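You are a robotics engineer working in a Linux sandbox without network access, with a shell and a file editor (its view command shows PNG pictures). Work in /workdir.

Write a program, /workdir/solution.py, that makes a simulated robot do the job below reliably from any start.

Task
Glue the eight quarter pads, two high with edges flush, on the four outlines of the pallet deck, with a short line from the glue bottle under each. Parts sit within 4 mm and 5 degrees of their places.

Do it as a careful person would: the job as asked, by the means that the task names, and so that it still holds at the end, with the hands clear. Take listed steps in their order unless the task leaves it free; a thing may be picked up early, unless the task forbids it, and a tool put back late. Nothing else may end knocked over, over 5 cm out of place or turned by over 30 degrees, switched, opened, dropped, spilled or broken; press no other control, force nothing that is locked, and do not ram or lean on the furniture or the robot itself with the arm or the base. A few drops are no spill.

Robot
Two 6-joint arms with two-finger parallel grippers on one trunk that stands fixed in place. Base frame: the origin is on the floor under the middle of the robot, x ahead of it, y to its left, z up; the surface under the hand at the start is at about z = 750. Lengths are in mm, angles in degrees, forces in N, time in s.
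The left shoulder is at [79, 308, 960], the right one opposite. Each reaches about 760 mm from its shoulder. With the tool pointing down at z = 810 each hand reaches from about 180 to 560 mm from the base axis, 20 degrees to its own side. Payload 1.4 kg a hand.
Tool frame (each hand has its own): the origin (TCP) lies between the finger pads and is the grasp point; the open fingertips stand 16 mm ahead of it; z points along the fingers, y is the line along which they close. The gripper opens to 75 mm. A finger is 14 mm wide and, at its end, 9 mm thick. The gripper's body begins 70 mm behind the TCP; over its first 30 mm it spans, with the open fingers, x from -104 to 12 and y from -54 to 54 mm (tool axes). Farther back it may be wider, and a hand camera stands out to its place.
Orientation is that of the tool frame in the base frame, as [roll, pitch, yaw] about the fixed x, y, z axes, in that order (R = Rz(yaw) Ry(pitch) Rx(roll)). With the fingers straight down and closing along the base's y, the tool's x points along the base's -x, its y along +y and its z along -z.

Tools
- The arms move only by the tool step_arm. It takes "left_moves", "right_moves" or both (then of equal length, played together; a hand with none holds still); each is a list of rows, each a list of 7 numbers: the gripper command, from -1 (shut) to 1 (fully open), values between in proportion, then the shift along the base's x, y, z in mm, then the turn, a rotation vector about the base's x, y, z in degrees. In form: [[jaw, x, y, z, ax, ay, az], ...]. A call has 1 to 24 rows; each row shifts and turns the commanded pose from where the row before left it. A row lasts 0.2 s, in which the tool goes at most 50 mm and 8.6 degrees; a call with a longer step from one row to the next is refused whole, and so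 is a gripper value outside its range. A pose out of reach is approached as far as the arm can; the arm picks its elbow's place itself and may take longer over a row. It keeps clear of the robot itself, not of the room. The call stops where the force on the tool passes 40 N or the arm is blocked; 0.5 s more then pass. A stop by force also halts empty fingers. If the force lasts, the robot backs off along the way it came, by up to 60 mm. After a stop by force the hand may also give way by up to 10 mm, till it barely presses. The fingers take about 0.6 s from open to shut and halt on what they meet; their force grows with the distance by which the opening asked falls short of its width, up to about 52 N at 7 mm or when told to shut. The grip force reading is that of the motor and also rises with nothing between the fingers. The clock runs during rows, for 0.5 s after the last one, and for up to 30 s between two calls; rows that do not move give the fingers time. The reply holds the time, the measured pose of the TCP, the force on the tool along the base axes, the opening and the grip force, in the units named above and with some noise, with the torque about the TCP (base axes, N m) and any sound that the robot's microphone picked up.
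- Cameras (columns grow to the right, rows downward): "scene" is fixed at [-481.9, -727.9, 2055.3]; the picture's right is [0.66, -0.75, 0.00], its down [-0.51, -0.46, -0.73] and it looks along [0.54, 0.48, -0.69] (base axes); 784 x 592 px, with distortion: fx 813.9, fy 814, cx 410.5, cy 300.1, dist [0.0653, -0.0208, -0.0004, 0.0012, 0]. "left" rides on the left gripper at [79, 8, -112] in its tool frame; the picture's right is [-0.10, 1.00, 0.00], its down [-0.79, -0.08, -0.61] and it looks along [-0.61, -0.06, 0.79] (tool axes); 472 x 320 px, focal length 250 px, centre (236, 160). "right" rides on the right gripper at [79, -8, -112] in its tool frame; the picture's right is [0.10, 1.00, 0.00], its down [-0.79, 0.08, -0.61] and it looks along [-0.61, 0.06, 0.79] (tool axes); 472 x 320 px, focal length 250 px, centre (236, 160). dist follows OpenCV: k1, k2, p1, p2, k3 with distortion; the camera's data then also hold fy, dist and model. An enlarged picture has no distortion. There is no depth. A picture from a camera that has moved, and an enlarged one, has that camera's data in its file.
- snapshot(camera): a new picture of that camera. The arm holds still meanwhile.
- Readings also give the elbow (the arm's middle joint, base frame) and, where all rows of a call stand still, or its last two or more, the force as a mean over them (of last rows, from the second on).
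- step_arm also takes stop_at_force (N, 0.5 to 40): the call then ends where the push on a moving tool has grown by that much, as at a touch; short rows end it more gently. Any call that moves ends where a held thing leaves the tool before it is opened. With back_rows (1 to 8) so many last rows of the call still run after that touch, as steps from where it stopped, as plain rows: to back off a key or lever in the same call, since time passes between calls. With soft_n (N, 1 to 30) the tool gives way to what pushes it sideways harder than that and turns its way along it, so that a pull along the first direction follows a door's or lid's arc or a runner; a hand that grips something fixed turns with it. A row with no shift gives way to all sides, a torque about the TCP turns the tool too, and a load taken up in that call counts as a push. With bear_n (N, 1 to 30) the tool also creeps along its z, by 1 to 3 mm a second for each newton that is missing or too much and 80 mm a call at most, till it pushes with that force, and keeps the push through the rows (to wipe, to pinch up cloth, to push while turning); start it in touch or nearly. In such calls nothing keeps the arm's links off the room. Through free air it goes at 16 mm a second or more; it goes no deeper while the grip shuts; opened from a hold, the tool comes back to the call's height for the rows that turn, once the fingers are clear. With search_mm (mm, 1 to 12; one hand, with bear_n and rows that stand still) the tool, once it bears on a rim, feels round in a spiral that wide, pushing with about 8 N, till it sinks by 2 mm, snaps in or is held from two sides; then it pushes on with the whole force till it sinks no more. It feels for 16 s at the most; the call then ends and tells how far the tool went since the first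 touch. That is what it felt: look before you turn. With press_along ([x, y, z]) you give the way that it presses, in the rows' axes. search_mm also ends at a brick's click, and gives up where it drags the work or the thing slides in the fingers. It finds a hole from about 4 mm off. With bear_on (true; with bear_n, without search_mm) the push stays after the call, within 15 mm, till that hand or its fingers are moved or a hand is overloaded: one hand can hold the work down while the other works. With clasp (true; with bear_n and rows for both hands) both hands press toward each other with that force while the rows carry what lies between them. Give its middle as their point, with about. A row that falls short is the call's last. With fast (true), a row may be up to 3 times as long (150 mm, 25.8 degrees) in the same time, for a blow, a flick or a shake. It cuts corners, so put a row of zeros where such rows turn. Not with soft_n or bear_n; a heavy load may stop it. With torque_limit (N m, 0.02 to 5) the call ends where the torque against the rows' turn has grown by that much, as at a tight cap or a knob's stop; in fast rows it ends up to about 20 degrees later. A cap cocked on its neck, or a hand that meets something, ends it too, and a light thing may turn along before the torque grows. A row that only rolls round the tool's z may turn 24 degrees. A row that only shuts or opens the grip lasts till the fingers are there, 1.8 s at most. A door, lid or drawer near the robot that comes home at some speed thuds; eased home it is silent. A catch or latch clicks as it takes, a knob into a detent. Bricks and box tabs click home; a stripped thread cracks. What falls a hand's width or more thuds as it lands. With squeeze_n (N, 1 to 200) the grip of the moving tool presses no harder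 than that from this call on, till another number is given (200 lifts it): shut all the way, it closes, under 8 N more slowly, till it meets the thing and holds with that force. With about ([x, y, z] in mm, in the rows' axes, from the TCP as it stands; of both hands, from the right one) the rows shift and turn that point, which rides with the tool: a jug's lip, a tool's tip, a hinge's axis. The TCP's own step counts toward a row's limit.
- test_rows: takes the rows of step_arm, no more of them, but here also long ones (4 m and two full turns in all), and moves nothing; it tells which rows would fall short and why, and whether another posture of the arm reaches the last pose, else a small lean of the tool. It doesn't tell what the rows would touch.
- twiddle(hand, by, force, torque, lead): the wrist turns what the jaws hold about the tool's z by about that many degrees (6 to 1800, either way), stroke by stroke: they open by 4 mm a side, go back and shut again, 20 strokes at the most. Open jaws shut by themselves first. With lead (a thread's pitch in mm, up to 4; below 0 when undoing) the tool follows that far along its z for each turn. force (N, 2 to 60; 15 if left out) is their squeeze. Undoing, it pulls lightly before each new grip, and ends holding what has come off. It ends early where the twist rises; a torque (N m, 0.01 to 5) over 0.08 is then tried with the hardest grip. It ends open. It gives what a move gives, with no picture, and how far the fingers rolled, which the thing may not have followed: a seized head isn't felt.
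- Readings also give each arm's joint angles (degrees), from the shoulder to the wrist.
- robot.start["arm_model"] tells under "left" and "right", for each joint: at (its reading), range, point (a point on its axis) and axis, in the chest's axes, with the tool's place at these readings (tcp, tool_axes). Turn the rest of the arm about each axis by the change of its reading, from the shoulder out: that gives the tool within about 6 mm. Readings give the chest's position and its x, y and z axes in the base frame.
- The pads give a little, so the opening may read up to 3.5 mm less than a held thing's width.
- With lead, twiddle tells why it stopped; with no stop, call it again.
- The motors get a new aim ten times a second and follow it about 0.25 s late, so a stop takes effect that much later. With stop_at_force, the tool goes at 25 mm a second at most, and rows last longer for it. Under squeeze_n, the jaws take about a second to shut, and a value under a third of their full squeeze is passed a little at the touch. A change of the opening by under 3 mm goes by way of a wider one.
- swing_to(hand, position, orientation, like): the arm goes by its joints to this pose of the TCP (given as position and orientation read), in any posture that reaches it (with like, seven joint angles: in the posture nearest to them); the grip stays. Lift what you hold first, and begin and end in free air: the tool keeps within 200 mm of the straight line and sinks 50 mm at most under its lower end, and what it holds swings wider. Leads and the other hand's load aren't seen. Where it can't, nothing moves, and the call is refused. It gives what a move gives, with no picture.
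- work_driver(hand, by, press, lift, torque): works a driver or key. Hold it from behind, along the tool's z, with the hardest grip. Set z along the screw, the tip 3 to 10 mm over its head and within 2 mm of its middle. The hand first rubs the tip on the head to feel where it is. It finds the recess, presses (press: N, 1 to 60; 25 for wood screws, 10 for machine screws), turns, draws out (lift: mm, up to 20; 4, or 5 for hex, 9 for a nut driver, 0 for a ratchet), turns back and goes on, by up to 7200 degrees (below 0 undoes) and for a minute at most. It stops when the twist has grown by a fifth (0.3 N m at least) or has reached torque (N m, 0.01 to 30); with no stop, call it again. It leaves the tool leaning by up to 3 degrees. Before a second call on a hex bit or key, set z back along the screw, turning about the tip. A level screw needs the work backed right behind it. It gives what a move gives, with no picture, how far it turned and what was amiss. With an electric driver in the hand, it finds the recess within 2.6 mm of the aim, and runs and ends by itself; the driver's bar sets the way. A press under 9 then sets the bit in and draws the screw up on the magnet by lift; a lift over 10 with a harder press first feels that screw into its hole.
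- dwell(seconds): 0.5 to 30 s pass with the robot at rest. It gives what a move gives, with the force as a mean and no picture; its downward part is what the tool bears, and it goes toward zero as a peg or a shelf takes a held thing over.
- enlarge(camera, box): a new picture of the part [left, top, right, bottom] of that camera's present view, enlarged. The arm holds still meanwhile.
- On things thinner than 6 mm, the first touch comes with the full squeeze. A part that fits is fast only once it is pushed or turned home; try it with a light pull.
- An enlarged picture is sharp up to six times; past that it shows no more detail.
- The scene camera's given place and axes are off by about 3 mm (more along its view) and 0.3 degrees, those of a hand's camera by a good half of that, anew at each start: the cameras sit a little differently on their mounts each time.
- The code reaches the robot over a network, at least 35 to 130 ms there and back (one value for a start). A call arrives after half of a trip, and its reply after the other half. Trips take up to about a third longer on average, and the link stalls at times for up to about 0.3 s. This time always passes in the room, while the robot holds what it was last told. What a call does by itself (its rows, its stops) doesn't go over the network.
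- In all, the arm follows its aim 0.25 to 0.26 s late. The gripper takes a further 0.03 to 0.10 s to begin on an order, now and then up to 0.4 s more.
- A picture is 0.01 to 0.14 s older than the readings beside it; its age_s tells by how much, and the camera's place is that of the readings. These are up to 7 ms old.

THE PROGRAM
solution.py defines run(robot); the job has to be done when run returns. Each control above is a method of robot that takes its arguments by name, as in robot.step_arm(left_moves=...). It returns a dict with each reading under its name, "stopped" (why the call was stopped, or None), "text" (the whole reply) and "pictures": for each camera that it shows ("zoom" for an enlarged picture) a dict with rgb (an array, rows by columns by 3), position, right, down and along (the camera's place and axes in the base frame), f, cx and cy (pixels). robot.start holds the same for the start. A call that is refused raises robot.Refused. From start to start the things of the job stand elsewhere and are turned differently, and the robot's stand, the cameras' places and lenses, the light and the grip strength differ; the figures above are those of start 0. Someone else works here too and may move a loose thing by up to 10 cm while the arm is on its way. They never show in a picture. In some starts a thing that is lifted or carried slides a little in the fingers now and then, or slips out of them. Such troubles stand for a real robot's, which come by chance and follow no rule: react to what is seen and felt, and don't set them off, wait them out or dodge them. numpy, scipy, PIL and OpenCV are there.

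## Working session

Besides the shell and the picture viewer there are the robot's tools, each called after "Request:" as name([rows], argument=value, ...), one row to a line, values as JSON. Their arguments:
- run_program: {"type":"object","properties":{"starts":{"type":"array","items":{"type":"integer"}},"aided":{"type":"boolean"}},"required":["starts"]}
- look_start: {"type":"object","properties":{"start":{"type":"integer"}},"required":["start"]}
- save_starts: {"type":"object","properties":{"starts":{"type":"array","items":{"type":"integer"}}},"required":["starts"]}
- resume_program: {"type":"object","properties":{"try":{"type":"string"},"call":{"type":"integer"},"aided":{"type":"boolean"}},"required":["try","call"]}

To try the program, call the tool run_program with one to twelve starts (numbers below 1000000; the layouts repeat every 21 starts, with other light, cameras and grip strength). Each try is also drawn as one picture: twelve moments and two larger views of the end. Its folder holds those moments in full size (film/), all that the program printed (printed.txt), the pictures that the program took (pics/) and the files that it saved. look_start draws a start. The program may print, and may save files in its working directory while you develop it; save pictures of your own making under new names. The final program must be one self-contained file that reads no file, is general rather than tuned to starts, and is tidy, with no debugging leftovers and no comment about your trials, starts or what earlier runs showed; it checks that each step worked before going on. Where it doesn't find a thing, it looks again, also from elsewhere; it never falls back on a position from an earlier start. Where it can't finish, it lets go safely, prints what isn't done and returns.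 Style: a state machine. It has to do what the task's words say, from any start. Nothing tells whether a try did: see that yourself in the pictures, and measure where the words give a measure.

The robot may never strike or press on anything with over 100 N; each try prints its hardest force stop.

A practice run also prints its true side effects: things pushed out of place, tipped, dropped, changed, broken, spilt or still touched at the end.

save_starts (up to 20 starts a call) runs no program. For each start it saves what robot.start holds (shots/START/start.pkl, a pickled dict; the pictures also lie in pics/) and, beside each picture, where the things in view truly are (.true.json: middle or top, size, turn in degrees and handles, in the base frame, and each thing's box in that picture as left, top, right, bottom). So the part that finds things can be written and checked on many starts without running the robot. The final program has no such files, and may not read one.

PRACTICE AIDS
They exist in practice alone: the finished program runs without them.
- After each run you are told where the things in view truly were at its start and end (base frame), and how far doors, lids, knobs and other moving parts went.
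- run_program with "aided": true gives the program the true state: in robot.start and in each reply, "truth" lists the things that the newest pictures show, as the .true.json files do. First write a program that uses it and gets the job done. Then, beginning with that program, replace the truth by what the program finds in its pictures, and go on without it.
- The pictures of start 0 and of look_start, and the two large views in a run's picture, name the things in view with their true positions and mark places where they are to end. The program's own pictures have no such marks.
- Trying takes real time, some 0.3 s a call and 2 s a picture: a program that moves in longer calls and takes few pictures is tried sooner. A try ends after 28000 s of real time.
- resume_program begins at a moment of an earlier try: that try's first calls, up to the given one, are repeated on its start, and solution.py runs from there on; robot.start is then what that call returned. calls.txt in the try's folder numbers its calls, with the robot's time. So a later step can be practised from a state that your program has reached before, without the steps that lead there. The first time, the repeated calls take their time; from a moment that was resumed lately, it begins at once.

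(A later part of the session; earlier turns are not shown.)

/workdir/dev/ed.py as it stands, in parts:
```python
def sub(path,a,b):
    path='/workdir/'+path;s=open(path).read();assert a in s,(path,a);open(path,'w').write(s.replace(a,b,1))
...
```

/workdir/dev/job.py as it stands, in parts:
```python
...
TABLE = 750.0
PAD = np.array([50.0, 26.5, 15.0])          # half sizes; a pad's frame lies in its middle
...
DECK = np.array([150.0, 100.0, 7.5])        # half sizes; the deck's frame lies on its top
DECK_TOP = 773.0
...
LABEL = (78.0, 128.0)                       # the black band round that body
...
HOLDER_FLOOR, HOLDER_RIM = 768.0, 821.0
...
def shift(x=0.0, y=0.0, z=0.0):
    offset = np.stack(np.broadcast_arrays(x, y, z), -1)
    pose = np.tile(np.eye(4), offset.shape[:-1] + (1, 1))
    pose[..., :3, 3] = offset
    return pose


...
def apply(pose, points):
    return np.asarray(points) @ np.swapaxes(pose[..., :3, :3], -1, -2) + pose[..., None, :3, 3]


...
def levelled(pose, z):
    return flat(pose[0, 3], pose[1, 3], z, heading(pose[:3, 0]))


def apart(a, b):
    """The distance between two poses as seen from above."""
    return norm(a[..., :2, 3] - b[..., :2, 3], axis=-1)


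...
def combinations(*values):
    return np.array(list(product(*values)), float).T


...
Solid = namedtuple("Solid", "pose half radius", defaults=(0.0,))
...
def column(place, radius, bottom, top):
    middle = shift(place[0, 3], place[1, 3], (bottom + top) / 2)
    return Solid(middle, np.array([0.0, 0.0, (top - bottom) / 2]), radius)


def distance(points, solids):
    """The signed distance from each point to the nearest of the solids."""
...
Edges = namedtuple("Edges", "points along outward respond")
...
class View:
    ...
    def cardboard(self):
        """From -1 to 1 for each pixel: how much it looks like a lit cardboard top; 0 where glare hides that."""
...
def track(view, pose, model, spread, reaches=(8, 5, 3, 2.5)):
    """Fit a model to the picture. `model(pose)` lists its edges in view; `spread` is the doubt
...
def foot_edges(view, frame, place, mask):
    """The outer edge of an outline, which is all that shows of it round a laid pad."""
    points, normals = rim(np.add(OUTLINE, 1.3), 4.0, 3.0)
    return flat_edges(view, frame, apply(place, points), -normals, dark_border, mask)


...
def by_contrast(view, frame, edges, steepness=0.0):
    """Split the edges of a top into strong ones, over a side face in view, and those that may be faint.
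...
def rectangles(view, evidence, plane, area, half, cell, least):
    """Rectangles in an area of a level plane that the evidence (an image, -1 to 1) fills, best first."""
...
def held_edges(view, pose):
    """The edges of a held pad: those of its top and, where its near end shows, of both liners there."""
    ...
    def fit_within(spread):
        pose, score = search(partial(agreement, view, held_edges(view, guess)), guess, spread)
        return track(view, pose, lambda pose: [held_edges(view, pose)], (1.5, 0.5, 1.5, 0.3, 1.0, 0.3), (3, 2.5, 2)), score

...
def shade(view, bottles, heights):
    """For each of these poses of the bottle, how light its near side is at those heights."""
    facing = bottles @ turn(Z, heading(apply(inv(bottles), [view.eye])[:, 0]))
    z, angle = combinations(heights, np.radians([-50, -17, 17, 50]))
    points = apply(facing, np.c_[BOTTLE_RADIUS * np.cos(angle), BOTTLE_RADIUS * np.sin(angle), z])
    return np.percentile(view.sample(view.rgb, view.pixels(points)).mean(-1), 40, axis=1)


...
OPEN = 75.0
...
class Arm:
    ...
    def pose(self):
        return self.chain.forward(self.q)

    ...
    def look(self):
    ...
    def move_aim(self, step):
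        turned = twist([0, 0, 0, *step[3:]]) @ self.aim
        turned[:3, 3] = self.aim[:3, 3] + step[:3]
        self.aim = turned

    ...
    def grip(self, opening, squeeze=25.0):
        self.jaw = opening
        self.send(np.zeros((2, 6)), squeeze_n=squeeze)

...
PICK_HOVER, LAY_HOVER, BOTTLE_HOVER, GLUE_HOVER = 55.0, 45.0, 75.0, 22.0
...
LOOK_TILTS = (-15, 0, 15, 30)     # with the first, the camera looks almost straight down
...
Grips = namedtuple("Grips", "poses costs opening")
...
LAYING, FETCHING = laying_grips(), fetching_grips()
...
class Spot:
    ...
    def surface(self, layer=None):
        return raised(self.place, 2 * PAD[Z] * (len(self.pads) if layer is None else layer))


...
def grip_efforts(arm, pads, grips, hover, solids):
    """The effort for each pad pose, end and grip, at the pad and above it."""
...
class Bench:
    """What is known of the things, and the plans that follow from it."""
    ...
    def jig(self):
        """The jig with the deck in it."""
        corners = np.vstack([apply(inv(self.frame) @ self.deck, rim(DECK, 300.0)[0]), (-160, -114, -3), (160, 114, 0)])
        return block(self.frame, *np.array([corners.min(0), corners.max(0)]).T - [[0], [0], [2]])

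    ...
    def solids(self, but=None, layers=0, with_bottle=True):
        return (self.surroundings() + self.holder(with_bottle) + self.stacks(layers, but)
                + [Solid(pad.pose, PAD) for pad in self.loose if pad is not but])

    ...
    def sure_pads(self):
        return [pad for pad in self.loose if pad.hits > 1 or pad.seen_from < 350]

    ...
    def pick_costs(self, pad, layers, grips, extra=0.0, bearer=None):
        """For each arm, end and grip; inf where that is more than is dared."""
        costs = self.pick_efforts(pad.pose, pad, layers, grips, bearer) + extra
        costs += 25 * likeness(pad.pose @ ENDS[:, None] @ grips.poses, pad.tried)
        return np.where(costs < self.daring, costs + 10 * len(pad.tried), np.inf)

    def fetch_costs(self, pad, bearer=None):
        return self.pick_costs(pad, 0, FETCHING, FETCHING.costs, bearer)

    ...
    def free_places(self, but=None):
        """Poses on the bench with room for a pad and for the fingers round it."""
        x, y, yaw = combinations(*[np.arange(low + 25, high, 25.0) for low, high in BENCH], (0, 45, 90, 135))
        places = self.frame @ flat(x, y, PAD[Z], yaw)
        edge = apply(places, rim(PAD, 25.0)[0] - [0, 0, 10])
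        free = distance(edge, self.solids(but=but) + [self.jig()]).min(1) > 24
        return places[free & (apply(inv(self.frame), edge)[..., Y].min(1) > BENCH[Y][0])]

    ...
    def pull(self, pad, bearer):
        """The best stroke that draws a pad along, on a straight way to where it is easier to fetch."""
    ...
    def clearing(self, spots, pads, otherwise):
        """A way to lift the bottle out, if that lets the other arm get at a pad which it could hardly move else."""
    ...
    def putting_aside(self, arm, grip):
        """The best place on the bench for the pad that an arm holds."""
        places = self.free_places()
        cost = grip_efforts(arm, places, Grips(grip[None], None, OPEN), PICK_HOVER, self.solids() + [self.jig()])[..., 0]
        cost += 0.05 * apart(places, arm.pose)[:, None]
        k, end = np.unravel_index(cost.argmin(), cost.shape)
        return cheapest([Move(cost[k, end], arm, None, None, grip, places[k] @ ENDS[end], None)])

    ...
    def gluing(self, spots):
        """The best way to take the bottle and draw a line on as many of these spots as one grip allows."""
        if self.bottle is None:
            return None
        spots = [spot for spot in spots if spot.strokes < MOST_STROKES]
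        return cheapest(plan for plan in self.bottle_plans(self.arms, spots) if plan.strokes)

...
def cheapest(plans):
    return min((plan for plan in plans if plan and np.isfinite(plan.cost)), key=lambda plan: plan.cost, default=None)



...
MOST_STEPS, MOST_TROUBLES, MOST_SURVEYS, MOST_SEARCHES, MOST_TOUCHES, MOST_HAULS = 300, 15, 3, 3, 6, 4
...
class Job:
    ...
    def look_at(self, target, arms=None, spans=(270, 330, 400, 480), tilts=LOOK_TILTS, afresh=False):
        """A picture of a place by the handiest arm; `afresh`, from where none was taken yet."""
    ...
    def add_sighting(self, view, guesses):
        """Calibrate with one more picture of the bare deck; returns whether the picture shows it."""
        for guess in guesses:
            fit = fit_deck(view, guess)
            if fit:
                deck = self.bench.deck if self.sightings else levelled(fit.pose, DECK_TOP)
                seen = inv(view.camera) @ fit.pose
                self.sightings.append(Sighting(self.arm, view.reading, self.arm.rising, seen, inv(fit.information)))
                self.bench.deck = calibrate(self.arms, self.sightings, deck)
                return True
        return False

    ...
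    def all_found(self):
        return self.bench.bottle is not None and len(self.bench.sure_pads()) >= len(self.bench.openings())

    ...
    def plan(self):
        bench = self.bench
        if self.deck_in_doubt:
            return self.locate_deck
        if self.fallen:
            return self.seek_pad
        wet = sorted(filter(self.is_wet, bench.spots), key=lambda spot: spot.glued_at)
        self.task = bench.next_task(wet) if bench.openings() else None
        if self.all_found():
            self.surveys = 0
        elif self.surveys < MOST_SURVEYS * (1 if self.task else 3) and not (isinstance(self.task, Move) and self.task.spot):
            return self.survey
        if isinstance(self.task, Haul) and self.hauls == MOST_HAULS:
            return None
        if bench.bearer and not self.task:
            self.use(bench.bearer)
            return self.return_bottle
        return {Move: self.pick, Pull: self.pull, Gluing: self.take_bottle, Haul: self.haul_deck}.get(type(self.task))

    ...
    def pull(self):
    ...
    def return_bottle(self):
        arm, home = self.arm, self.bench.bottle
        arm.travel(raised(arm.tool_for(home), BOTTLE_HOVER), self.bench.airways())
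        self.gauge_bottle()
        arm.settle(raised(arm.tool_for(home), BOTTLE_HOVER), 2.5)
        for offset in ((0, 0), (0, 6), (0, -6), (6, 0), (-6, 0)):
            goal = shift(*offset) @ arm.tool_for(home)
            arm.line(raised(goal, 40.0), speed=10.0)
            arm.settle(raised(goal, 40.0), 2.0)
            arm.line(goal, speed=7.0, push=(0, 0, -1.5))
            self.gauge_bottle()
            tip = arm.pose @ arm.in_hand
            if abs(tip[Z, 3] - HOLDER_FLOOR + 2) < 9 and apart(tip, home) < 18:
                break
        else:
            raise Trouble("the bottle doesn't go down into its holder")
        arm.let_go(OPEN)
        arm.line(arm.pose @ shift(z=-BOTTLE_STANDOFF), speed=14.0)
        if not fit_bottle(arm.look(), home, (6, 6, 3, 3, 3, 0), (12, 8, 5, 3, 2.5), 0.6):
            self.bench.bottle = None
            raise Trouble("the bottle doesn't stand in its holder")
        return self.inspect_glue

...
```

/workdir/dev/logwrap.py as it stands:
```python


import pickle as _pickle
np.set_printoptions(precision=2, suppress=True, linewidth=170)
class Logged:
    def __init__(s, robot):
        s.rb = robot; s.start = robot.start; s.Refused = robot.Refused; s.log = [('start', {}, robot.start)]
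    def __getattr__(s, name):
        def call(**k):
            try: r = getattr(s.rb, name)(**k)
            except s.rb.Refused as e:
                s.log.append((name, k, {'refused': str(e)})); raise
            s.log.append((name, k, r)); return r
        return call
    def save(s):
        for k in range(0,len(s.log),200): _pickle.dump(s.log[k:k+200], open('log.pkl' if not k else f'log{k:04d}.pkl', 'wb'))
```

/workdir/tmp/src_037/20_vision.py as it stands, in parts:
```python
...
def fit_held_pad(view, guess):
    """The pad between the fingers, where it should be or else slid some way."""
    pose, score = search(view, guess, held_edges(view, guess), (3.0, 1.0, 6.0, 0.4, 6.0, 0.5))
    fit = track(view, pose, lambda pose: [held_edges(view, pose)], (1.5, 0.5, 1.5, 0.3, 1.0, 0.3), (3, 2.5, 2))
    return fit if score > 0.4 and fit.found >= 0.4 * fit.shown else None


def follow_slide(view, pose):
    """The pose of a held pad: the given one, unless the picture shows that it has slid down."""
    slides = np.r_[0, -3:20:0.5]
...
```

```bash
cd /workdir; cat src/20_vision.py
```

```text
# ---------------------------------------------------------------------------------------- vision

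# Points on the edges of a model, with the way along each edge, the way out, and what it looks like.
Edges = namedtuple("Edges", "points along outward respond")
Fit = namedtuple("Fit", "pose shown found information")


def camera_pose(picture):
    pose = shift(*picture["position"])
    pose[:3, :3] = np.array([picture["right"], picture["down"], picture["along"]]).T
    return pose


def shape_of(solid):
    """Points all over the box round a solid."""
    return apply(solid.pose, combinations(*[np.linspace(-1, 1, 7)] * 3).T * (solid.half + [solid.radius, solid.radius, 0]))


def unclipped(rgb):
    """The picture with its red made good where it is burnt out, as it first is on brightly lit cardboard."""
    red, green, blue = np.moveaxis(np.asarray(rgb, np.float32), -1, 0)
    likely = green + (green - blue) * np.interp(green, (215, 255), (0.8, 1.7)).astype(np.float32)
    return np.dstack([red + np.clip((red - 240) / 10, 0, 1) * np.maximum(likely - red, 0), green, blue])


class View:
    """A picture, the pose of its camera, and the part of it that the robot's own hand leaves free."""

    def __init__(self, picture, camera, body, fingers):
        self.rgb = unclipped(picture["rgb"])
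        self.smooth = cv2.GaussianBlur(self.rgb, (0, 0), 0.7)
        self.camera, self.eye = camera, camera[:3, 3]
        self.focal = np.array([picture["f"], picture.get("fy", picture["f"])])
        self.centre = np.array([picture["cx"], picture["cy"]]) - 0.5
        self.dist = picture.get("dist", np.zeros(5))
        self.frame = np.zeros(self.rgb.shape[:2], np.uint8)
        self.frame[3:-3, 3:-3] = 1
        self.beyond_body = self.without(body, self.frame)
        self.free = self.without(fingers, self.beyond_body)

    def pixels(self, points):
        local = (points - self.eye) @ self.camera[:3, :3]
        ray = np.clip(local[..., :2] / np.maximum(local[..., 2:], 1.0), -3, 3)
        u, v = ray[..., 0], ray[..., 1]
        k1, k2, p1, p2, k3 = self.dist
        r = np.minimum(u * u + v * v, 0.6)
        gain = 1 + r * (k1 + r * (k2 + r * k3))
        bent = np.stack([u * gain + 2 * p1 * u * v + p2 * (r + 2 * u * u),
                         v * gain + 2 * p2 * u * v + p1 * (r + 2 * v * v)], -1)
        return bent * self.focal + self.centre

    def without(self, shapes, mask=None, margin=2):
        """The free part of the picture, less these convex shapes (each a set of points) and a margin."""
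        mask = (self.free if mask is None else mask).copy()
        for shape in shapes:
            ahead = shape[(shape - self.eye) @ self.camera[:3, 2] > 0]
            if len(ahead):
                outline = cv2.convexHull(np.round(self.pixels(ahead)).astype(np.int32))
                cv2.fillConvexPoly(mask, outline, 0)
                cv2.polylines(mask, [outline], True, 0, 2 * margin + 1)
        return mask

    def sample(self, image, pixels):
        grid = pixels.reshape(-1, pixels.shape[-2], 2).astype(np.float32)
        return cv2.remap(image, grid, None, cv2.INTER_LINEAR).reshape(pixels.shape[:-1] + image.shape[2:])

    def shows(self, points, mask=None):
        return self.sample(self.free if mask is None else mask, self.pixels(points)) > 0

    def cardboard(self):
        """From -1 to 1 for each pixel: how much it looks like a lit cardboard top; 0 where glare hides that."""
        rgb = cv2.GaussianBlur(self.rgb, (0, 0), 0.8)
        amount = orange(rgb)
        tinted = amount > 0.35 * rgb[..., 0] + 5
        bright = min(np.percentile(amount[tinted], 92), 150.0) if tinted.any() else 255.0
        score = np.clip((amount / bright - 0.35) * 5, 0, 1) * tinted * 2 - 1
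        return np.where(rgb[..., 1] > 248, np.maximum(score, 0), score).astype(np.float32)

    def textures(self):
        """From 0 to 1 for each pixel: how much it looks like smooth cardboard, and like a pad's open side."""
        red = self.smooth[..., 0] + 10
        contrast = cv2.GaussianBlur(cv2.morphologyEx(np.log(red), cv2.MORPH_GRADIENT, np.ones((3, 3))), (0, 0), 1.5)
        rough = np.clip((contrast - 0.05) / 0.12, 0, 1)
        tinted = np.clip((orange(self.smooth) / red - 0.15) / 0.15, 0, 1) * self.free
        return tinted * (1 - rough), cv2.dilate(tinted, np.ones((5, 5))) * np.maximum(rough, -0.5 * self.cardboard())


def orange(rgb):
    return rgb[..., 0] - rgb[..., 2]


def first_run(marks):
    """In each row, the first unbroken run of marks."""
    return marks & (np.cumsum((np.cumsum(marks, 1) > 0) & ~marks, 1) == 0)


# Each of the next six rates every place along colour profiles that cross an edge outwards
# (two samples a pixel); zero means "not here".

def printed_line(profiles):
    level = np.log(profiles[..., 0] + 5)
    dip = np.minimum(level[:, :-12], level[:, 12:]) - level[:, 6:-6]
    tinted = orange(profiles) > 0.3 * profiles[..., 0] + 5
    return dip * (dip > 0.03) * tinted[:, :-12] * tinted[:, 12:]


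def cardboard_edge(profiles):
    amount = orange(profiles)
    inside = amount[:, 3:-9]
    drop = inside - amount[:, 9:-3]
    sharp = (drop > 0.13 * inside + 3) & (amount[:, :-12] > 0.55 * amount.max(1, keepdims=True))
    return drop * first_run(sharp & (amount[:, :-12] > 0.3 * profiles[:, :-12, 0] + 5))


def dark_border(profiles):
    amount = orange(profiles)
    drop = (amount[:, 3:-9] - amount[:, 9:-3]) * (amount[:, :-12] > 0.3 * profiles[:, :-12, 0] + 5)
    depth = drop / (np.abs(amount[:, 3:-9]) + 8)
    return drop * first_run(depth > np.maximum(0.17, 0.42 * depth.max(1, keepdims=True)))


def cardboard_end(profiles):
    amount = orange(profiles)
    drop = amount[:, 4:-8] - amount[:, 8:-4]
    return drop * (drop > 0.12 * amount[:, 4:-8] + 2.5)


def faint_edge(profiles):
    level = np.log(profiles + 8)
    step = norm(level[:, 8:-4] - level[:, 4:-8], axis=-1)
    return np.sqrt(step) * (step > 0.05)


def label_edge(profiles):
    level = profiles.mean(-1)
    rise = level[:, 9:-3] - level[:, 3:-9]
    return rise * (rise > 0.2 * level[:, 3:-9] + 4) / (level[:, :-12] + 30)


def measure(view, pose, edges, reach):
    """For the edges found within `reach` pixels: how far off they lie, and how a twist moves them."""
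    at = view.pixels(apply(pose, edges.points))
    along = view.pixels(apply(pose, edges.points + 0.1 * edges.along)) - at
    along /= norm(along, axis=1, keepdims=True) + 1e-9
    across = along[:, ::-1] * [1, -1]
    out = view.pixels(apply(pose, edges.points + 0.1 * edges.outward)) - at
    across *= np.sign((across * out).sum(1, keepdims=True))
    steps = np.arange(-reach - 3, reach + 3.1, 0.5)
    grid = at[:, None] + steps[:, None] * across[:, None]
    profiles = sum(view.sample(view.rgb, grid + k * along[:, None]) for k in (-1.5, 0, 1.5)) / 3
    response = edges.respond(cv2.GaussianBlur(profiles, (7, 1), 1.2))
    steps = steps[6:-6]
    peak = (response * np.exp(-0.5 * (steps / reach) ** 2)).argmax(1)
    near = response * (np.abs(np.arange(len(steps)) - peak[:, None]) <= 4)
    weight = np.maximum(near - 0.5 * near.max(1, keepdims=True), 0)
    found = (weight.sum(1) > 0) & (peak > 0) & (peak < len(steps) - 1)
    offset = (weight * steps).sum(1) / (weight.sum(1) + 1e-9)
    moved = view.pixels(apply(pose @ twist(np.eye(6) * 0.01), edges.points))
    slope = ((moved - at) * across).sum(-1).T / 0.01
    return offset[found], slope[found]


def track(view, pose, model, spread, reaches=(8, 5, 3, 2.5)):
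    """Fit a model to the picture. `model(pose)` lists its edges in view; `spread` is the doubt
    about the given pose, for the shift along and the turn about its own axes."""
    prior = np.diag(1 / (np.asarray(spread, float) + 1e-4) ** 2)
    state = np.zeros(6)
    for reach in reaches:
        now = pose @ twist(state)
        groups = [edges for edges in model(now) if len(edges.points)]
        if not groups:
            return Fit(pose, 0, 0, prior)
        offset, slope = (np.concatenate(part) for part in zip(*[measure(view, now, e, reach) for e in groups]))
        step, scale = np.zeros(6), float(reach)
        for _ in range(6):
            weight = 1 / (1 + ((offset - slope @ step) / scale) ** 2) ** 2
            information = slope.T @ (slope * weight[:, None]) + prior
            step = np.linalg.solve(information, slope.T @ (offset * weight) - prior @ state)
            scale = max(0.7 * scale, reach / 3)
        state += step
    found = int((np.abs(offset - slope @ step) < 1.0).sum())
    return Fit(pose @ twist(state), sum(len(edges.points) for edges in groups), found, information)


def flat_edges(view, pose, points, normals, respond, mask):
    keep = view.shows(apply(pose, points), mask)
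    return Edges(points[keep], np.cross([0, 0, 1.0], normals[keep]), normals[keep], respond)


def outline_edges(view, frame, place, mask=None):
    """The printed outline round `place`, which is given in `frame`."""
    points, normals = rim(OUTLINE, 4.0, 3.0)
    return flat_edges(view, frame, apply(place, points), normals, printed_line, mask)


def foot_edges(view, frame, place, mask):
    """The outer edge of an outline, which is all that shows of it round a laid pad."""
    points, normals = rim(np.add(OUTLINE, 1.3), 4.0, 3.0)
    return flat_edges(view, frame, apply(place, points), -normals, dark_border, mask)


def top_edges(view, frame, pad=np.eye(4), mask=None):
    """The edges of the top of a pad, whose pose is given in `frame`."""
    points, normals = rim(PAD, 4.0, 3.0)
    return flat_edges(view, frame, apply(pad @ shift(z=PAD[Z]), points), normals @ pad[:3, :3].T, cardboard_edge, mask)


def by_contrast(view, frame, edges, steepness=0.0):
    """Split the edges of a top into strong ones, over a side face in view, and those that may be faint.
    Of the faint ones, only those count that are seen from so steeply above (a sine)."""
    points, along, outward, _ = edges
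    towards = apply(inv(frame), [view.eye]) - points
    towards /= norm(towards, axis=1, keepdims=True)
    strong = (towards * outward).sum(1) > 0.12
    faint = ~strong & (towards[:, Z] > steepness)
    return [Edges(points[strong] - [0, 0, LINER / 2], along[strong], outward[strong], cardboard_edge),
            Edges(points[faint], along[faint], outward[faint], faint_edge)]


def rectangles(view, evidence, plane, area, half, cell, least):
    """Rectangles in an area of a level plane that the evidence (an image, -1 to 1) fills, best first."""
    xs, ys = (np.arange(low - 60, high + 60, cell) for low, high in area)
    points = apply(plane, np.stack(np.broadcast_arrays(xs, ys[:, None], 0.0), -1))
    steep = view.eye[Z] - plane[Z, 3] > 0.25 * norm(points - view.eye, axis=-1)
    plan = (view.sample(evidence, view.pixels(points)) * steep).astype(np.float32)
    size = int(norm(half[:2]) / cell) + 5
    u, v = np.meshgrid(*[np.arange(-size, size + 1) * cell] * 2)
    angles = np.arange(0, 180, 10.0)
    scores = []
    for angle in np.radians(angles):
        beyond = np.maximum(np.abs(u * np.cos(angle) + v * np.sin(angle)) - half[X],
                            np.abs(v * np.cos(angle) - u * np.sin(angle)) - half[Y])
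        inside, round_it = beyond < 0, (beyond > 0.5 * cell) & (beyond < 3 * cell)
        pattern = inside / inside.sum() - 0.6 * round_it / round_it.sum()
        scores.append(cv2.filter2D(plan, -1, pattern.astype(np.float32), borderType=cv2.BORDER_CONSTANT))
    best, which = np.max(scores, 0), np.argmax(scores, 0)
    found = []
    while best.max() > least and len(found) < 14:
        row, col = np.unravel_index(best.argmax(), best.shape)
        found.append(plane @ flat(xs[col], ys[row], 0.0, angles[which[row, col]]))
        best[np.hypot(xs - xs[col], ys[:, None] - ys[row]) < 1.7 * half[Y]] = -1
    return found


def fit_deck(view, guess):
    """The bare deck near a rough guess, by its four outlines; None if they aren't there."""
    def model(pose):
        return [outline_edges(view, pose, shift(x, y)) for x, y in OUTLINES]

    starts = [guess @ shift(x, y) for x, y in ((0, 0), (12, 0), (-12, 0), (0, 12), (0, -12))]
    fits = [track(view, start, model, (30, 30, 20, 4, 4, 6), (12, 12, 8, 5, 3, 2.5)) for start in starts]
    fit = max(fits, key=lambda fit: fit.found)
    return fit if fit.found > max(110, 0.5 * fit.shown) else None


def deck_candidates(view):
    """Large cardboard rectangles within the robot's reach, with their y axes away from it."""
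    found = rectangles(view, view.cardboard() * view.free, shift(z=DECK_TOP), ((0, 750), (-750, 750)), DECK + 8, 7.0, 0.3)
    found = [pose for pose in found if norm(pose[:2, 3]) < 720][:3]
    return [pose if pose[:2, 1] @ pose[:2, 3] > 0 else pose @ turn(Z, 180.0) for pose in found]


def fit_pad(view, guess, spread=(15, 15, 2, 0.3, 0.3, 15), reaches=(8, 5, 3, 2.5), mask=None, least=42):
    """A loose pad near a guess; None unless most of its top's edges are found."""
    fit = track(view, guess, lambda pose: [top_edges(view, pose, mask=mask)], spread, reaches)
    if fit.found < max(least, 0.7 * fit.shown):
        return None
    points, normals = rim(PAD, 10.0, 6.0)
    towards = apply(inv(fit.pose), [view.eye]) - points
    facing = (towards * normals).sum(1) > 0.2 * norm(towards, axis=1)
    top = view.sample(view.rgb, view.pixels(apply(fit.pose, points - 8 * normals + [0, 0, PAD[Z]])))[:, 0]
    sides = view.sample(view.rgb, view.pixels(apply(fit.pose, points)))[facing, 0]
    return fit if len(sides) == 0 or np.median(sides) < 0.75 * np.median(top) else None


def agreement(view, edges, poses, gap):
    """For each pose, how well the picture shows cardboard that ends at these edges (0 to 1),
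    going by the colours `gap` pixels to either side."""
    at = view.pixels(apply(poses, edges.points))
    along = view.pixels(apply(poses, edges.points + edges.along)) - at
    across = along[..., ::-1] * [gap, -gap] / (norm(along, axis=-1, keepdims=True) + 1e-9)
    out = view.pixels(apply(poses[0], edges.points + edges.outward)) - at[0]
    across *= np.sign((out * across[0]).sum(-1, keepdims=True))
    inside, outside = view.sample(view.smooth, at - across), view.sample(view.smooth, at + across)
    tinted = np.clip((orange(inside) / (inside[..., 0] + 8) - 0.25) / 0.15, 0, 1)
    return (tinted * np.tanh(norm(np.log((outside + 8) / (inside + 8)), axis=-1) / 0.5)).mean(1)


def search(rate, guess, spread):
    """Find a thing far from a guess, by trying many poses and closing in on the best of them.
    `rate(poses, gap)` scores poses, with a leeway of so many pixels."""
    random, spread = np.random.default_rng(0), np.asarray(spread, float)
    best = np.zeros((1, 6))
    for scatter, gap in ((1.0, 6.0), (0.35, 4.5), (0.2, 3.0), (0.12, 2.0), (0.07, 1.5), (0.04, 1.5)):
        states = best[random.integers(len(best), size=1500)] + scatter * spread * random.normal(size=(1500, 6))
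        states[:len(best)] = best
        scores = rate(guess @ twist(states), gap)
        order = np.argsort(0.004 * ((states / (spread + 1e-6)) ** 2).sum(1) - scores)[:40]
        best = states[order]
    return guess @ twist(best[0]), scores[order[0]]


def held_edges(view, pose):
    """The edges of a held pad: those of its top and, where its near end shows, of both liners there."""
    points, along, outward, _ = top_edges(view, pose, mask=view.beyond_body)
    if apply(inv(pose), [view.eye])[0, X] < -PAD[X]:
        points[outward[:, X] < 0, Z] -= LINER
    if apply(inv(pose), [view.eye])[0, X] < -PAD[X] - 10:
        low = np.linspace(-PAD, PAD * [-1, 1, -1], 22)[1:-1]
        low = low[view.shows(apply(pose, low), view.frame)]
        points, along, outward = map(np.vstack, ((points, low), (along, 0 * low + [0, 1, 0]), (outward, 0 * low + [0, 0, -1])))
    return Edges(points, along, outward, cardboard_end)


def fit_held_pad(view, guess):
    """The pad between the fingers: where it should be, unless the picture clearly shows that it has slid."""
    def fit_within(spread):
        pose, score = search(partial(agreement, view, held_edges(view, guess)), guess, spread)
        return track(view, pose, lambda pose: [held_edges(view, pose)], (1.5, 0.5, 1.5, 0.3, 1.0, 0.3), (3, 2.5, 2)), score

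    (fit, score), (slid, slid_score) = fit_within((2.5, 1.5, 2.5, 0.4, 0.7, 0.5)), fit_within((3.0, 1.5, 6.0, 0.4, 6.0, 0.5))
    if slid_score > score + 0.06 and slid.found >= fit.found:
        fit, score = slid, slid_score
    return fit if score > 0.5 and fit.found >= 0.4 * fit.shown else None


def follow_slide(view, pose):
    """The pose of a held pad: the given one, unless the picture shows that it has slid down."""
    slides = np.r_[0, -3:28:0.5]
    scores = agreement(view, held_edges(view, pose), pose @ shift(z=-slides), 1.0)
    slide = slides[scores.argmax()]
    if slide <= 1.5 or scores.max() < scores[np.abs(slides) <= 1].max() + 0.05:
        return pose
    return track(view, pose @ shift(z=-slide), lambda pose: [held_edges(view, pose)],
                 (1.0, 0.3, 1.0, 0.1, 0.6, 0.2), (3, 2.5, 2)).pose


def pad_has_gone(view, pose):
    """Whether the near end of a pad's top, right under the hand, is no longer where it was."""
    points, along, outward, respond = held_edges(view, pose)
    near = outward[:, X] < 0
    if near.sum() < 6 or apply(inv(pose), [view.eye])[0, X] > -PAD[X] - 10:
        return False
    offsets, _ = measure(view, pose, Edges(points[near], along[near], outward[near], respond), 9)
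    return (np.abs(offsets) < 7).sum() < 0.5 * near.sum()


def pad_lies_at(view, pose, mask):
    """Whether the edges of a pad's top show at this pose, where its dark sides set them off."""
    edges = by_contrast(view, pose, top_edges(view, pose, mask=mask))[0]
    return len(edges.points) >= 6 and (np.abs(measure(view, pose, edges, 7)[0]) < 4).sum() >= 0.5 * len(edges.points)


def find_fallen_pad(views, near, supports):
    """A pad that rests anyhow on the supports, by several pictures; None unless they clearly show one."""
    sides, normals = rim(PAD, 13.0, 6.0)
    edges = Edges(sides + PAD * [0, 0, 1], np.cross([0, 0, 1.0], normals), normals, None)
    top = combinations((-38, -13, 13, 38), (-15, 0, 15), [PAD[Z]]).T
    textures = [view.textures() for view in views]

    def gap(poses):
        return np.abs(distance(apply(poses, np.vstack([sides, top * [1.3, 1.7, -1], top[1::3] * [1, 1, 0]])), supports).min(-1))

    def rate(poses, leeway):
        scores = []
        for view, (smooth, rough) in zip(views, textures):
            towards = apply(inv(poses), [view.eye]) - sides
            facing = np.clip((towards * normals).sum(-1) / norm(towards, axis=-1) - 0.1, 0, 0.5)
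            scores.append(agreement(view, edges, poses, leeway)
                          + 0.4 * view.sample(smooth, view.pixels(apply(poses, top))).mean(-1)
                          + (facing * (4 * view.sample(rough, view.pixels(apply(poses, sides))) - 2)).mean(-1))
        return np.mean(scores, 0) - 0.04 * np.maximum(gap(poses) - 1.5 * leeway, 0)

    x, y, z, yaw = combinations(*[np.arange(-156, 157, 12)] * 2, (20, 38, 53, 68, 98), np.arange(0, 180, 15))
    poses = flat(near[X, 3] + x, near[Y, 3] + y, TABLE + z, yaw)
    poses = poses[gap(poses) < 14]
    scores, found = np.concatenate([rate(part, 7.0) for part in np.array_split(poses, 4)]), []
    for _ in range(6):
        best = poses[scores.argmax()]
        found.append(search(rate, best, (8, 8, 7, 12, 9, 7)))
        scores[likeness(poses, [best]) > 0.3] = -np.inf
    pose, score = max(found, key=lambda item: item[1])
    return pose if score > 0.95 else None


def glue_on(view, surface):
    """For each millimetre along a pad's place, how many across it are white."""
    x, y = np.meshgrid(np.arange(-45.0, 46), np.arange(-22.0, 23))
    colour = view.sample(view.rgb, view.pixels(apply(surface, np.stack([x, y, 0 * x + 1], -1))))
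    blue = colour[..., 2] / (colour[..., 0] + 1)
    return ((blue > np.median(blue) + 0.2) & (colour[..., 2] > 1.25 * np.median(colour[..., 2]))).sum(0)


def bottle_edges(view, pose, pivot=0.0, bare=False):
    """The two ends of the bottle's black band and the bottle's sides, in a frame `pivot` above its tip.
    Where it is `bare`, out of its holder, the lower end of its body shows as well."""
    eye = apply(inv(pose), [view.eye])[0]
    edge_on = np.degrees(np.arccos(BOTTLE_RADIUS / max(norm(eye[:2]), BOTTLE_RADIUS)))
    ends = combinations(np.linspace(-0.75, 0.75, 13) * edge_on, LABEL + (BOTTLE_NECK,) * bare)
    sides = combinations((-edge_on, edge_on), np.r_[38 if bare else 56:76:3, 82:126:5])
    groups = []
    for (angle, z), respond in ((ends, label_edge), (sides, faint_edge)):
        frames = flat(0.0, 0.0, z - pivot, heading(eye) + angle) @ shift(BOTTLE_RADIUS)
        frames = frames[view.shows(apply(pose, frames[:, :3, 3]))]
        radial, around, up, points = np.moveaxis(frames[:, :3], -1, 0)
        to_white = np.where(np.isclose(points[:, Z:] + pivot, LABEL[0]), -up, up)
        groups.append(Edges(points, around, to_white, respond) if respond is label_edge else Edges(points, up, radial, respond))
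    return groups


def shade(view, bottles, heights):
    """For each of these poses of the bottle, how light its near side is at those heights."""
    facing = bottles @ turn(Z, heading(apply(inv(bottles), [view.eye])[:, 0]))
    z, angle = combinations(heights, np.radians([-50, -17, 17, 50]))
    points = apply(facing, np.c_[BOTTLE_RADIUS * np.cos(angle), BOTTLE_RADIUS * np.sin(angle), z])
    return np.percentile(view.sample(view.rgb, view.pixels(points)).mean(-1), 40, axis=1)


def fit_bottle(view, guess, spread=(15, 15, 1.5, 0.3, 0.3, 0), reaches=(8, 5, 3, 2.5), share=0.7):
    fit = track(view, guess, lambda pose: bottle_edges(view, pose), spread, reaches)
    return fit if fit.found >= max(20, share * fit.shown) else None


def fit_held_bottle(view, guess):
    """The bottle between the fingers, where it should be or else slid and turned some way."""
    pivot, bare = shift(z=BOTTLE_GRIP), bool(guess[Z, 3] > HOLDER_FLOOR + 15)
    hinge = inv(guess)[:3, :3] @ view.tool[:3, Y]
    fits = []
    for pitch in (0, -10, 10) if bare else (0,):
        poses = guess @ pivot @ twist([0, 0, 0, *pitch * hinge]) @ inv(pivot) @ shift(z=np.arange(-56.0, 12))
        body = np.min([shade(view, poses, [LABEL[0] - below]) for below in (2, 6, 10)], 0)
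        start = poses[np.argmax(body / (shade(view, poses, [LABEL[0] + 2, LABEL[0] + 5]) + 15))]
        fits.append(track(view, start @ pivot, lambda pose: bottle_edges(view, pose, BOTTLE_GRIP, bare),
                          (4, 2, 4, 1.5, 5, 0) if bare else (2, 2, 4, 1, 1, 0), (12, 8, 5, 3, 2.5)))
        if fits[0].found >= max(30, 0.85 * fits[0].shown):
            break
    fit = max(fits, key=lambda fit: fit.found - 0.5 * fit.shown)
    return fit._replace(pose=fit.pose @ inv(pivot)) if fit.found >= max(13, 0.5 * fit.shown) else None


def find_bottle(view, frame):
    """The bottle, upright in its holder, anywhere on the bench; None if the picture doesn't show it."""
    x, y = combinations(*[np.arange(*span, 4.0) for span in BENCH])
    tips = apply(frame, np.c_[x, y, 0 * x + HOLDER_FLOOR - TABLE])
    caps = (tips + [0, 0, BOTTLE_LENGTH]).reshape(len(np.unique(x)), -1, 3)
    colour = view.sample(view.rgb, view.pixels(caps)).reshape(-1, 3)
    tips = tips[view.shows(caps).ravel() & (colour.min(1) > 0.7 * colour.max(1)) & (colour.min(1) > 110)]
    if not len(tips):
        return None
    poses = shift(*tips.T)
    band = np.maximum(shade(view, poses, [LABEL[0] + 5, LABEL[0] + 9]), shade(view, poses, [LABEL[1] - 5, LABEL[1] - 9]))
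    score = np.minimum(shade(view, poses, [LABEL[0] - 6]), shade(view, poses, [LABEL[1] + 6])) / (band + 15)
    for _ in range(3):
        best = poses[score.argmax()]
        fit = fit_bottle(view, best) if score.max() > 1.3 else None
        if fit and fit.shown > 45:
            return fit
        score[apart(poses, best) < 25] = 0
    return None


def find_pads(view, frame, deck, hidden=()):
    """The pads that lie flat on the bench, as far as the picture shows them beside the hidden shapes."""
    mask = view.without(hidden)
    evidence = view.cardboard() * view.without([shape_of(Solid(deck, DECK + [10, 12, -7]))], mask)
    found = []
    for top in rectangles(view, evidence, raised(frame, 2 * PAD[Z]), BENCH, PAD, 4.0, 0.65):
        fit = fit_pad(view, raised(top, -PAD[Z]), mask=mask)
        if fit and all(apart(fit.pose, other) > 45 for other in found):
            found.append(fit.pose)
    return found
```

```bash
cd /workdir; awk 'length>120 {print FILENAME":"FNR": "$0}' src/*.py; cat dev/build.sh
```

```text
src/20_vision.py:17:     return apply(solid.pose, combinations(*[np.linspace(-1, 1, 7)] * 3).T * (solid.half + [solid.radius, solid.radius, 0]))
src/20_vision.py:259:     found = rectangles(view, view.cardboard() * view.free, shift(z=DECK_TOP), ((0, 750), (-750, 750)), DECK + 8, 7.0, 0.3)
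src/20_vision.py:312:         points, along, outward = map(np.vstack, ((points, low), (along, 0 * low + [0, 1, 0]), (outward, 0 * low + [0, 0, -1])))
src/20_vision.py:320:         return track(view, pose, lambda pose: [held_edges(view, pose)], (1.5, 0.5, 1.5, 0.3, 1.0, 0.3), (3, 2.5, 2)), score
src/20_vision.py:322:     (fit, score), (slid, slid_score) = fit_within((2.5, 1.5, 2.5, 0.4, 0.7, 0.5)), fit_within((3.0, 1.5, 6.0, 0.4, 6.0, 0.5))
src/20_vision.py:363:         return np.abs(distance(apply(poses, np.vstack([sides, top * [1.3, 1.7, -1], top[1::3] * [1, 1, 0]])), supports).min(-1))
src/20_vision.py:408:         groups.append(Edges(points, around, to_white, respond) if respond is label_edge else Edges(points, up, radial, respond))
src/20_vision.py:452:     band = np.maximum(shade(view, poses, [LABEL[0] + 5, LABEL[0] + 9]), shade(view, poses, [LABEL[1] - 5, LABEL[1] - 9]))
src/30_arm.py:142:         self.move_aim((step * np.minimum(1, np.c_[[millimetres, degrees]] / (norm(step, axis=1, keepdims=True) + 1e-9))).ravel())
src/40_plan.py:39:     tilt, back, roll, yaw = combinations((-20, 0, 15, 28, 36, 42, 47, 51), (-20, 0, 12, 24, 34, 42), (0, -9, 9, -15, 15), (0, -16, 16))
src/40_plan.py:127:     lean, tilt, spin = combinations((0, -12, 12, -26, 26), (0, 20, 33, 42, 49, 55, 60, 65), (0, -70, 70, -88, 88, -105, 105))
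src/40_plan.py:133:     sides = [*[(x, y * PAD[Y], 0, y) for x in (-38, -18, 0, 18, 38) for y in (-1, 1)], (-PAD[X], 0, -1, 0), (PAD[X], 0, 1, 0)]
src/40_plan.py:168:         far = [x for x, y, _ in apply(inv(self.frame), [pad.pose[:3, 3] for pad in self.sure_pads()] or np.zeros((0, 3)))
src/40_plan.py:189:         solids = [column(self.bottle, 30, TABLE, HOLDER_RIM), Solid(levelled(self.bottle, TABLE), np.array([0, 0, 8.0]), 46)]
src/40_plan.py:253:                     groups += [*by_contrast(view, frame, edges, 0.75), foot_edges(view, frame, local @ other.place, beside)]
src/40_plan.py:297:         return np.array([busy if arm is bearer else grip_efforts(arm, poses, grips, PICK_HOVER, solids) for arm in self.arms])
src/40_plan.py:312:         picks = {layer: [self.pick_costs(pad, layer + 1, LAYING) for pad in pads] for layer in {layer for _, layer in openings}}
src/40_plan.py:404:                 for part in np.unique(np.minimum([18, 40, 65, 90], min(length, most))) if len(fine) and most > 8 else ():
src/40_plan.py:431:                 task = self.clearing(lacking, shielded, task) or task or self.gluing([spot for spot in due if due[spot]])
src/40_plan.py:442:         return cheapest([self.pull(pad, bearer) for pad in pads if spots and np.isinf(self.fetch_costs(pad, bearer).min())])
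src/40_plan.py:456:         cost = grip_efforts(arm, places, Grips(grip[None], None, OPEN), PICK_HOVER, self.solids() + [self.jig()])[..., 0]
src/50_job.py:166:                         self.bench = Bench(self.bench.deck, [arm for arm in self.arms if apart(arm.motors.stand, self.bench.deck) < 670])
src/50_job.py:222:         elif self.surveys < MOST_SURVEYS * (1 if self.task else 3) and not (isinstance(self.task, Move) and self.task.spot):
src/50_job.py:381:             view = self.look_at(bench.deck @ spot.surface(), tilts=LOOK_TILTS[1:], afresh=True) if attempt else self.arm.look()
src/50_job.py:414:         print(f"A pad has fallen on the glue and sticks {norm(error[:2]):.0f} mm and {abs(error[5]):.0f} degrees off its place.")
#!/bin/bash
# build.sh: job.py from the parts; build.sh X.py: solution.py = job + dev wrapper X; build.sh final: pure
cd /workdir; cat src/[0-9]*.py > dev/job.py
if [ "$1" = final ]; then cp dev/job.py solution.py
elif [ -n "$1" ]; then cat dev/job.py dev/logwrap.py dev/$1 > solution.py; fi
```

```bash
cd /workdir/dev; sed -n 286,303p ../src/40_plan.py; cat > e.py <<'EOF'
from ed import *
sub(V, """    return apply(solid.pose, combinations(*[np.linspace(-1, 1, 7)] * 3).T * (solid.half + [solid.radius, solid.radius, 0]))
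""", """    half = solid.half + [solid.radius, solid.radius, 0]
    return apply(solid.pose, combinations(*[np.linspace(-1, 1, 7)] * 3).T * half)
""")
sub(V, """    found = rectangles(view, view.cardboard() * view.free, shift(z=DECK_TOP), ((0, 750), (-750, 750)), DECK + 8, 7.0, 0.3)
""", """    ahead = ((0, 750), (-750, 750))
    found = rectangles(view, view.cardboard() * view.free, shift(z=DECK_TOP), ahead, DECK + 8, 7.0, 0.3)
""")
sub(V, """        points, along, outward = map(np.vstack, ((points, low), (along, 0 * low + [0, 1, 0]), (outward, 0 * low + [0, 0, -1])))
""", """        points = np.vstack([points, low])
        along, outward = np.vstack([along, 0 * low + [0, 1, 0]]), np.vstack([outward, 0 * low + [0, 0, -1]])
""")
sub(V, """        return track(view, pose, lambda pose: [held_edges(view, pose)], (1.5, 0.5, 1.5, 0.3, 1.0, 0.3), (3, 2.5, 2)), score

    (fit, score), (slid, slid_score) = fit_within((2.5, 1.5, 2.5, 0.4, 0.7, 0.5)), fit_within((3.0, 1.5, 6.0, 0.4, 6.0, 0.5))
""", """        fit = track(view, pose, lambda pose: [held_edges(view, pose)], (1.5, 0.5, 1.5, 0.3, 1.0, 0.3), (3, 2.5, 2))
        return fit, score

    fit, score = fit_within((2.5, 1.5, 2.5, 0.4, 0.7, 0.5))
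    slid, slid_score = fit_within((3.0, 1.5, 6.0, 0.4, 6.0, 0.5))
""")
sub(V, """    textures = [view.textures() for view in views]

    def gap(poses):
        return np.abs(distance(apply(poses, np.vstack([sides, top * [1.3, 1.7, -1], top[1::3] * [1, 1, 0]])), supports).min(-1))
""", """    hull = np.vstack([sides, top * [1.3, 1.7, -1], top[1::3] * [1, 1, 0]])
    textures = [view.textures() for view in views]

    def gap(poses):
        return np.abs(distance(apply(poses, hull), supports).min(-1))
""")
sub(V, """        groups.append(Edges(points, around, to_white, respond) if respond is label_edge else Edges(points, up, radial, respond))
""", """        along, outward = (around, to_white) if respond is label_edge else (up, radial)
        groups.append(Edges(points, along, outward, respond))
""")
sub(V, """    band = np.maximum(shade(view, poses, [LABEL[0] + 5, LABEL[0] + 9]), shade(view, poses, [LABEL[1] - 5, LABEL[1] - 9]))
""", """    band = np.maximum(shade(view, poses, [LABEL[0] + 5, LABEL[0] + 9]),
                      shade(view, poses, [LABEL[1] - 5, LABEL[1] - 9]))
""")
sub(A, """        self.move_aim((step * np.minimum(1, np.c_[[millimetres, degrees]] / (norm(step, axis=1, keepdims=True) + 1e-9))).ravel())
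""", """        shares = np.minimum(1, np.c_[[millimetres, degrees]] / (norm(step, axis=1, keepdims=True) + 1e-9))
        self.move_aim((step * shares).ravel())
""")
sub(P, """(-20, 0, 12, 24, 34, 42), (0, -9, 9, -15, 15), (0, -16, 16))
""", """(-20, 0, 12, 24, 34, 42),
                                         (0, -9, 9, -15, 15), (0, -16, 16))
""")
sub(P, """(0, 20, 33, 42, 49, 55, 60, 65), (0, -70, 70, -88, 88, -105, 105))
""", """(0, 20, 33, 42, 49, 55, 60, 65),
                                    (0, -70, 70, -88, 88, -105, 105))
""")
sub(P, """    sides = [*[(x, y * PAD[Y], 0, y) for x in (-38, -18, 0, 18, 38) for y in (-1, 1)], (-PAD[X], 0, -1, 0), (PAD[X], 0, 1, 0)]
""", """    sides = [(x, y * PAD[Y], 0, y) for x in (-38, -18, 0, 18, 38) for y in (-1, 1)]
    sides += [(x * PAD[X], 0, x, 0) for x in (-1, 1)]
""")
sub(P, """        far = [x for x, y, _ in apply(inv(self.frame), [pad.pose[:3, 3] for pad in self.sure_pads()] or np.zeros((0, 3)))
               if x > -50 and y > 250]
        self.card_end = min([self.card_end, *[x - 90 for x in far]])
""", """        pads = [(inv(self.frame) @ pad.pose)[:2, 3] for pad in self.sure_pads()]
        self.card_end = min([self.card_end, *[x - 90 for x, y in pads if x > -50 and y > 250]])
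""")
sub(P, """        solids = [column(self.bottle, 30, TABLE, HOLDER_RIM), Solid(levelled(self.bottle, TABLE), np.array([0, 0, 8.0]), 46)]
""", """        solids = [column(self.bottle, 30, TABLE, HOLDER_RIM), column(self.bottle, 46, TABLE - 8, TABLE + 8)]
""")
sub(P, """                    groups += [*by_contrast(view, frame, edges, 0.75), foot_edges(view, frame, local @ other.place, beside)]
""", """                    groups += by_contrast(view, frame, edges, 0.75)
                    groups.append(foot_edges(view, frame, local @ other.place, beside))
""")
sub(P, """        return np.array([busy if arm is bearer else grip_efforts(arm, poses, grips, PICK_HOVER, solids) for arm in self.arms])
""", """        return np.array([busy if arm is bearer else grip_efforts(arm, poses, grips, PICK_HOVER, solids)
                         for arm in self.arms])
""")
sub(P, """        picks = {layer: [self.pick_costs(pad, layer + 1, LAYING) for pad in pads] for layer in {layer for _, layer in openings}}
""", """        layers = {layer for _, layer in openings}
        picks = {layer: [self.pick_costs(pad, layer + 1, LAYING) for pad in pads] for layer in layers}
""")
sub(P, """                for part in np.unique(np.minimum([18, 40, 65, 90], min(length, most))) if len(fine) and most > 8 else ():
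""", """                parts = np.unique(np.minimum([18, 40, 65, 90], min(length, most)))
                for part in parts if len(fine) and most > 8 else ():
""")
sub(P, """                task = self.clearing(lacking, shielded, task) or task or self.gluing([spot for spot in due if due[spot]])
""", """                task = self.clearing(lacking, shielded, task) or task
                task = task or self.gluing([spot for spot in due if due[spot]])
""")
sub(P, """        return cheapest([self.pull(pad, bearer) for pad in pads if spots and np.isinf(self.fetch_costs(pad, bearer).min())])
""", """        return cheapest([self.pull(pad, bearer) for pad in pads
                         if spots and np.isinf(self.fetch_costs(pad, bearer).min())])
""")
sub(P, """        places = self.free_places()
        cost = grip_efforts(arm, places, Grips(grip[None], None, OPEN), PICK_HOVER, self.solids() + [self.jig()])[..., 0]
""", """        places, solids = self.free_places(), self.solids() + [self.jig()]
        cost = grip_efforts(arm, places, Grips(grip[None], None, OPEN), PICK_HOVER, solids)[..., 0]
""")
sub(J, """                        self.bench = Bench(self.bench.deck, [arm for arm in self.arms if apart(arm.motors.stand, self.bench.deck) < 670])
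""", """                        deck = self.bench.deck
                        self.bench = Bench(deck, [arm for arm in self.arms if apart(arm.motors.stand, deck) < 670])
""")
sub(J, """        if self.all_found():
            self.surveys = 0
        elif self.surveys < MOST_SURVEYS * (1 if self.task else 3) and not (isinstance(self.task, Move) and self.task.spot):
""", """        laying = isinstance(self.task, Move) and self.task.spot
        if self.all_found():
            self.surveys = 0
        elif self.surveys < MOST_SURVEYS * (1 if self.task else 3) and not laying:
""")
sub(J, """            view = self.look_at(bench.deck @ spot.surface(), tilts=LOOK_TILTS[1:], afresh=True) if attempt else self.arm.look()
""", """            top = bench.deck @ spot.surface()
            view = self.look_at(top, tilts=LOOK_TILTS[1:], afresh=True) if attempt else self.arm.look()
""")
sub(J, """        print(f"A pad has fallen on the glue and sticks {norm(error[:2]):.0f} mm and {abs(error[5]):.0f} degrees off its place.")
""", """        print(f"A pad has fallen on the glue, {norm(error[:2]):.0f} mm and {abs(error[5]):.0f} degrees off its place.")
""")
sub(J, "((0, 0), (0, 6), (0, -6), (6, 0), (-6, 0))", "((0, 0), (6, 0), (-6, 0), (0, 6), (0, -6))")
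EOF
PYTHONPATH=. python e.py; ./build.sh x_run.py; awk 'length>120' job.py; python lint.py job.py | head -20; python -c "
import job,numpy as np
print(job.LAYING.poses.shape, job.FETCHING.poses.shape)"
```

```text
        pad = self.deck @ raised(spot.surface(layer), PAD[Z])
        solids = self.solids(but=spot) + [stack._replace(radius=8.0) for stack in self.stacks(layer + 1, spot)]
        costs = np.array([grip_efforts(arm, pad, LAYING, LAY_HOVER, solids) for arm in self.arms]) + LAYING.costs
        gaps = [arm.guard_gap(arm.chain.inverse(pad @ ENDS[:, None] @ LAYING.poses), OPEN) for arm in self.arms]
        costs += 60 * np.exp(-np.abs(gaps) / 4) + (np.inf if shelf_gap(self.deck, spot) < 0 else 0)
        return np.where(costs <= costs.min() + 0.7 * self.daring, costs, np.inf)

    def pick_efforts(self, poses, but, layers, grips, bearer=None):
        """For each arm, pose of the pad, end and grip, while `bearer` holds the bottle out of the way."""
        solids = self.solids(but, layers, with_bottle=not bearer) + [self.jig()]
        busy = np.full(poses.shape[:-2] + (len(ENDS), len(grips.poses)), np.inf)
        return np.array([busy if arm is bearer else grip_efforts(arm, poses, grips, PICK_HOVER, solids) for arm in self.arms])

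    def pick_costs(self, pad, layers, grips, extra=0.0, bearer=None):
        """For each arm, end and grip; inf where that is more than is dared."""
        costs = self.pick_efforts(pad.pose, pad, layers, grips, bearer) + extra
        costs += 25 * likeness(pad.pose @ ENDS[:, None] @ grips.poses, pad.tried)
        return np.where(costs < self.daring, costs + 10 * len(pad.tried), np.inf)
unused masses in weight_moments
unused model in fit_deck
unused shares in paced
unused shares in line
unused pad in lay_costs
unused solids in lay_costs
unused solids in pick_efforts
unused busy in pick_efforts
unused layers in next_task
unused promised in next_task
unused spot in preparation
unused globals {'run'}
unknown attrs {'pads', 'USUAL', 'place'}
unused attrs {'__init__'}
(26, 4, 4) (380, 4, 4)
```

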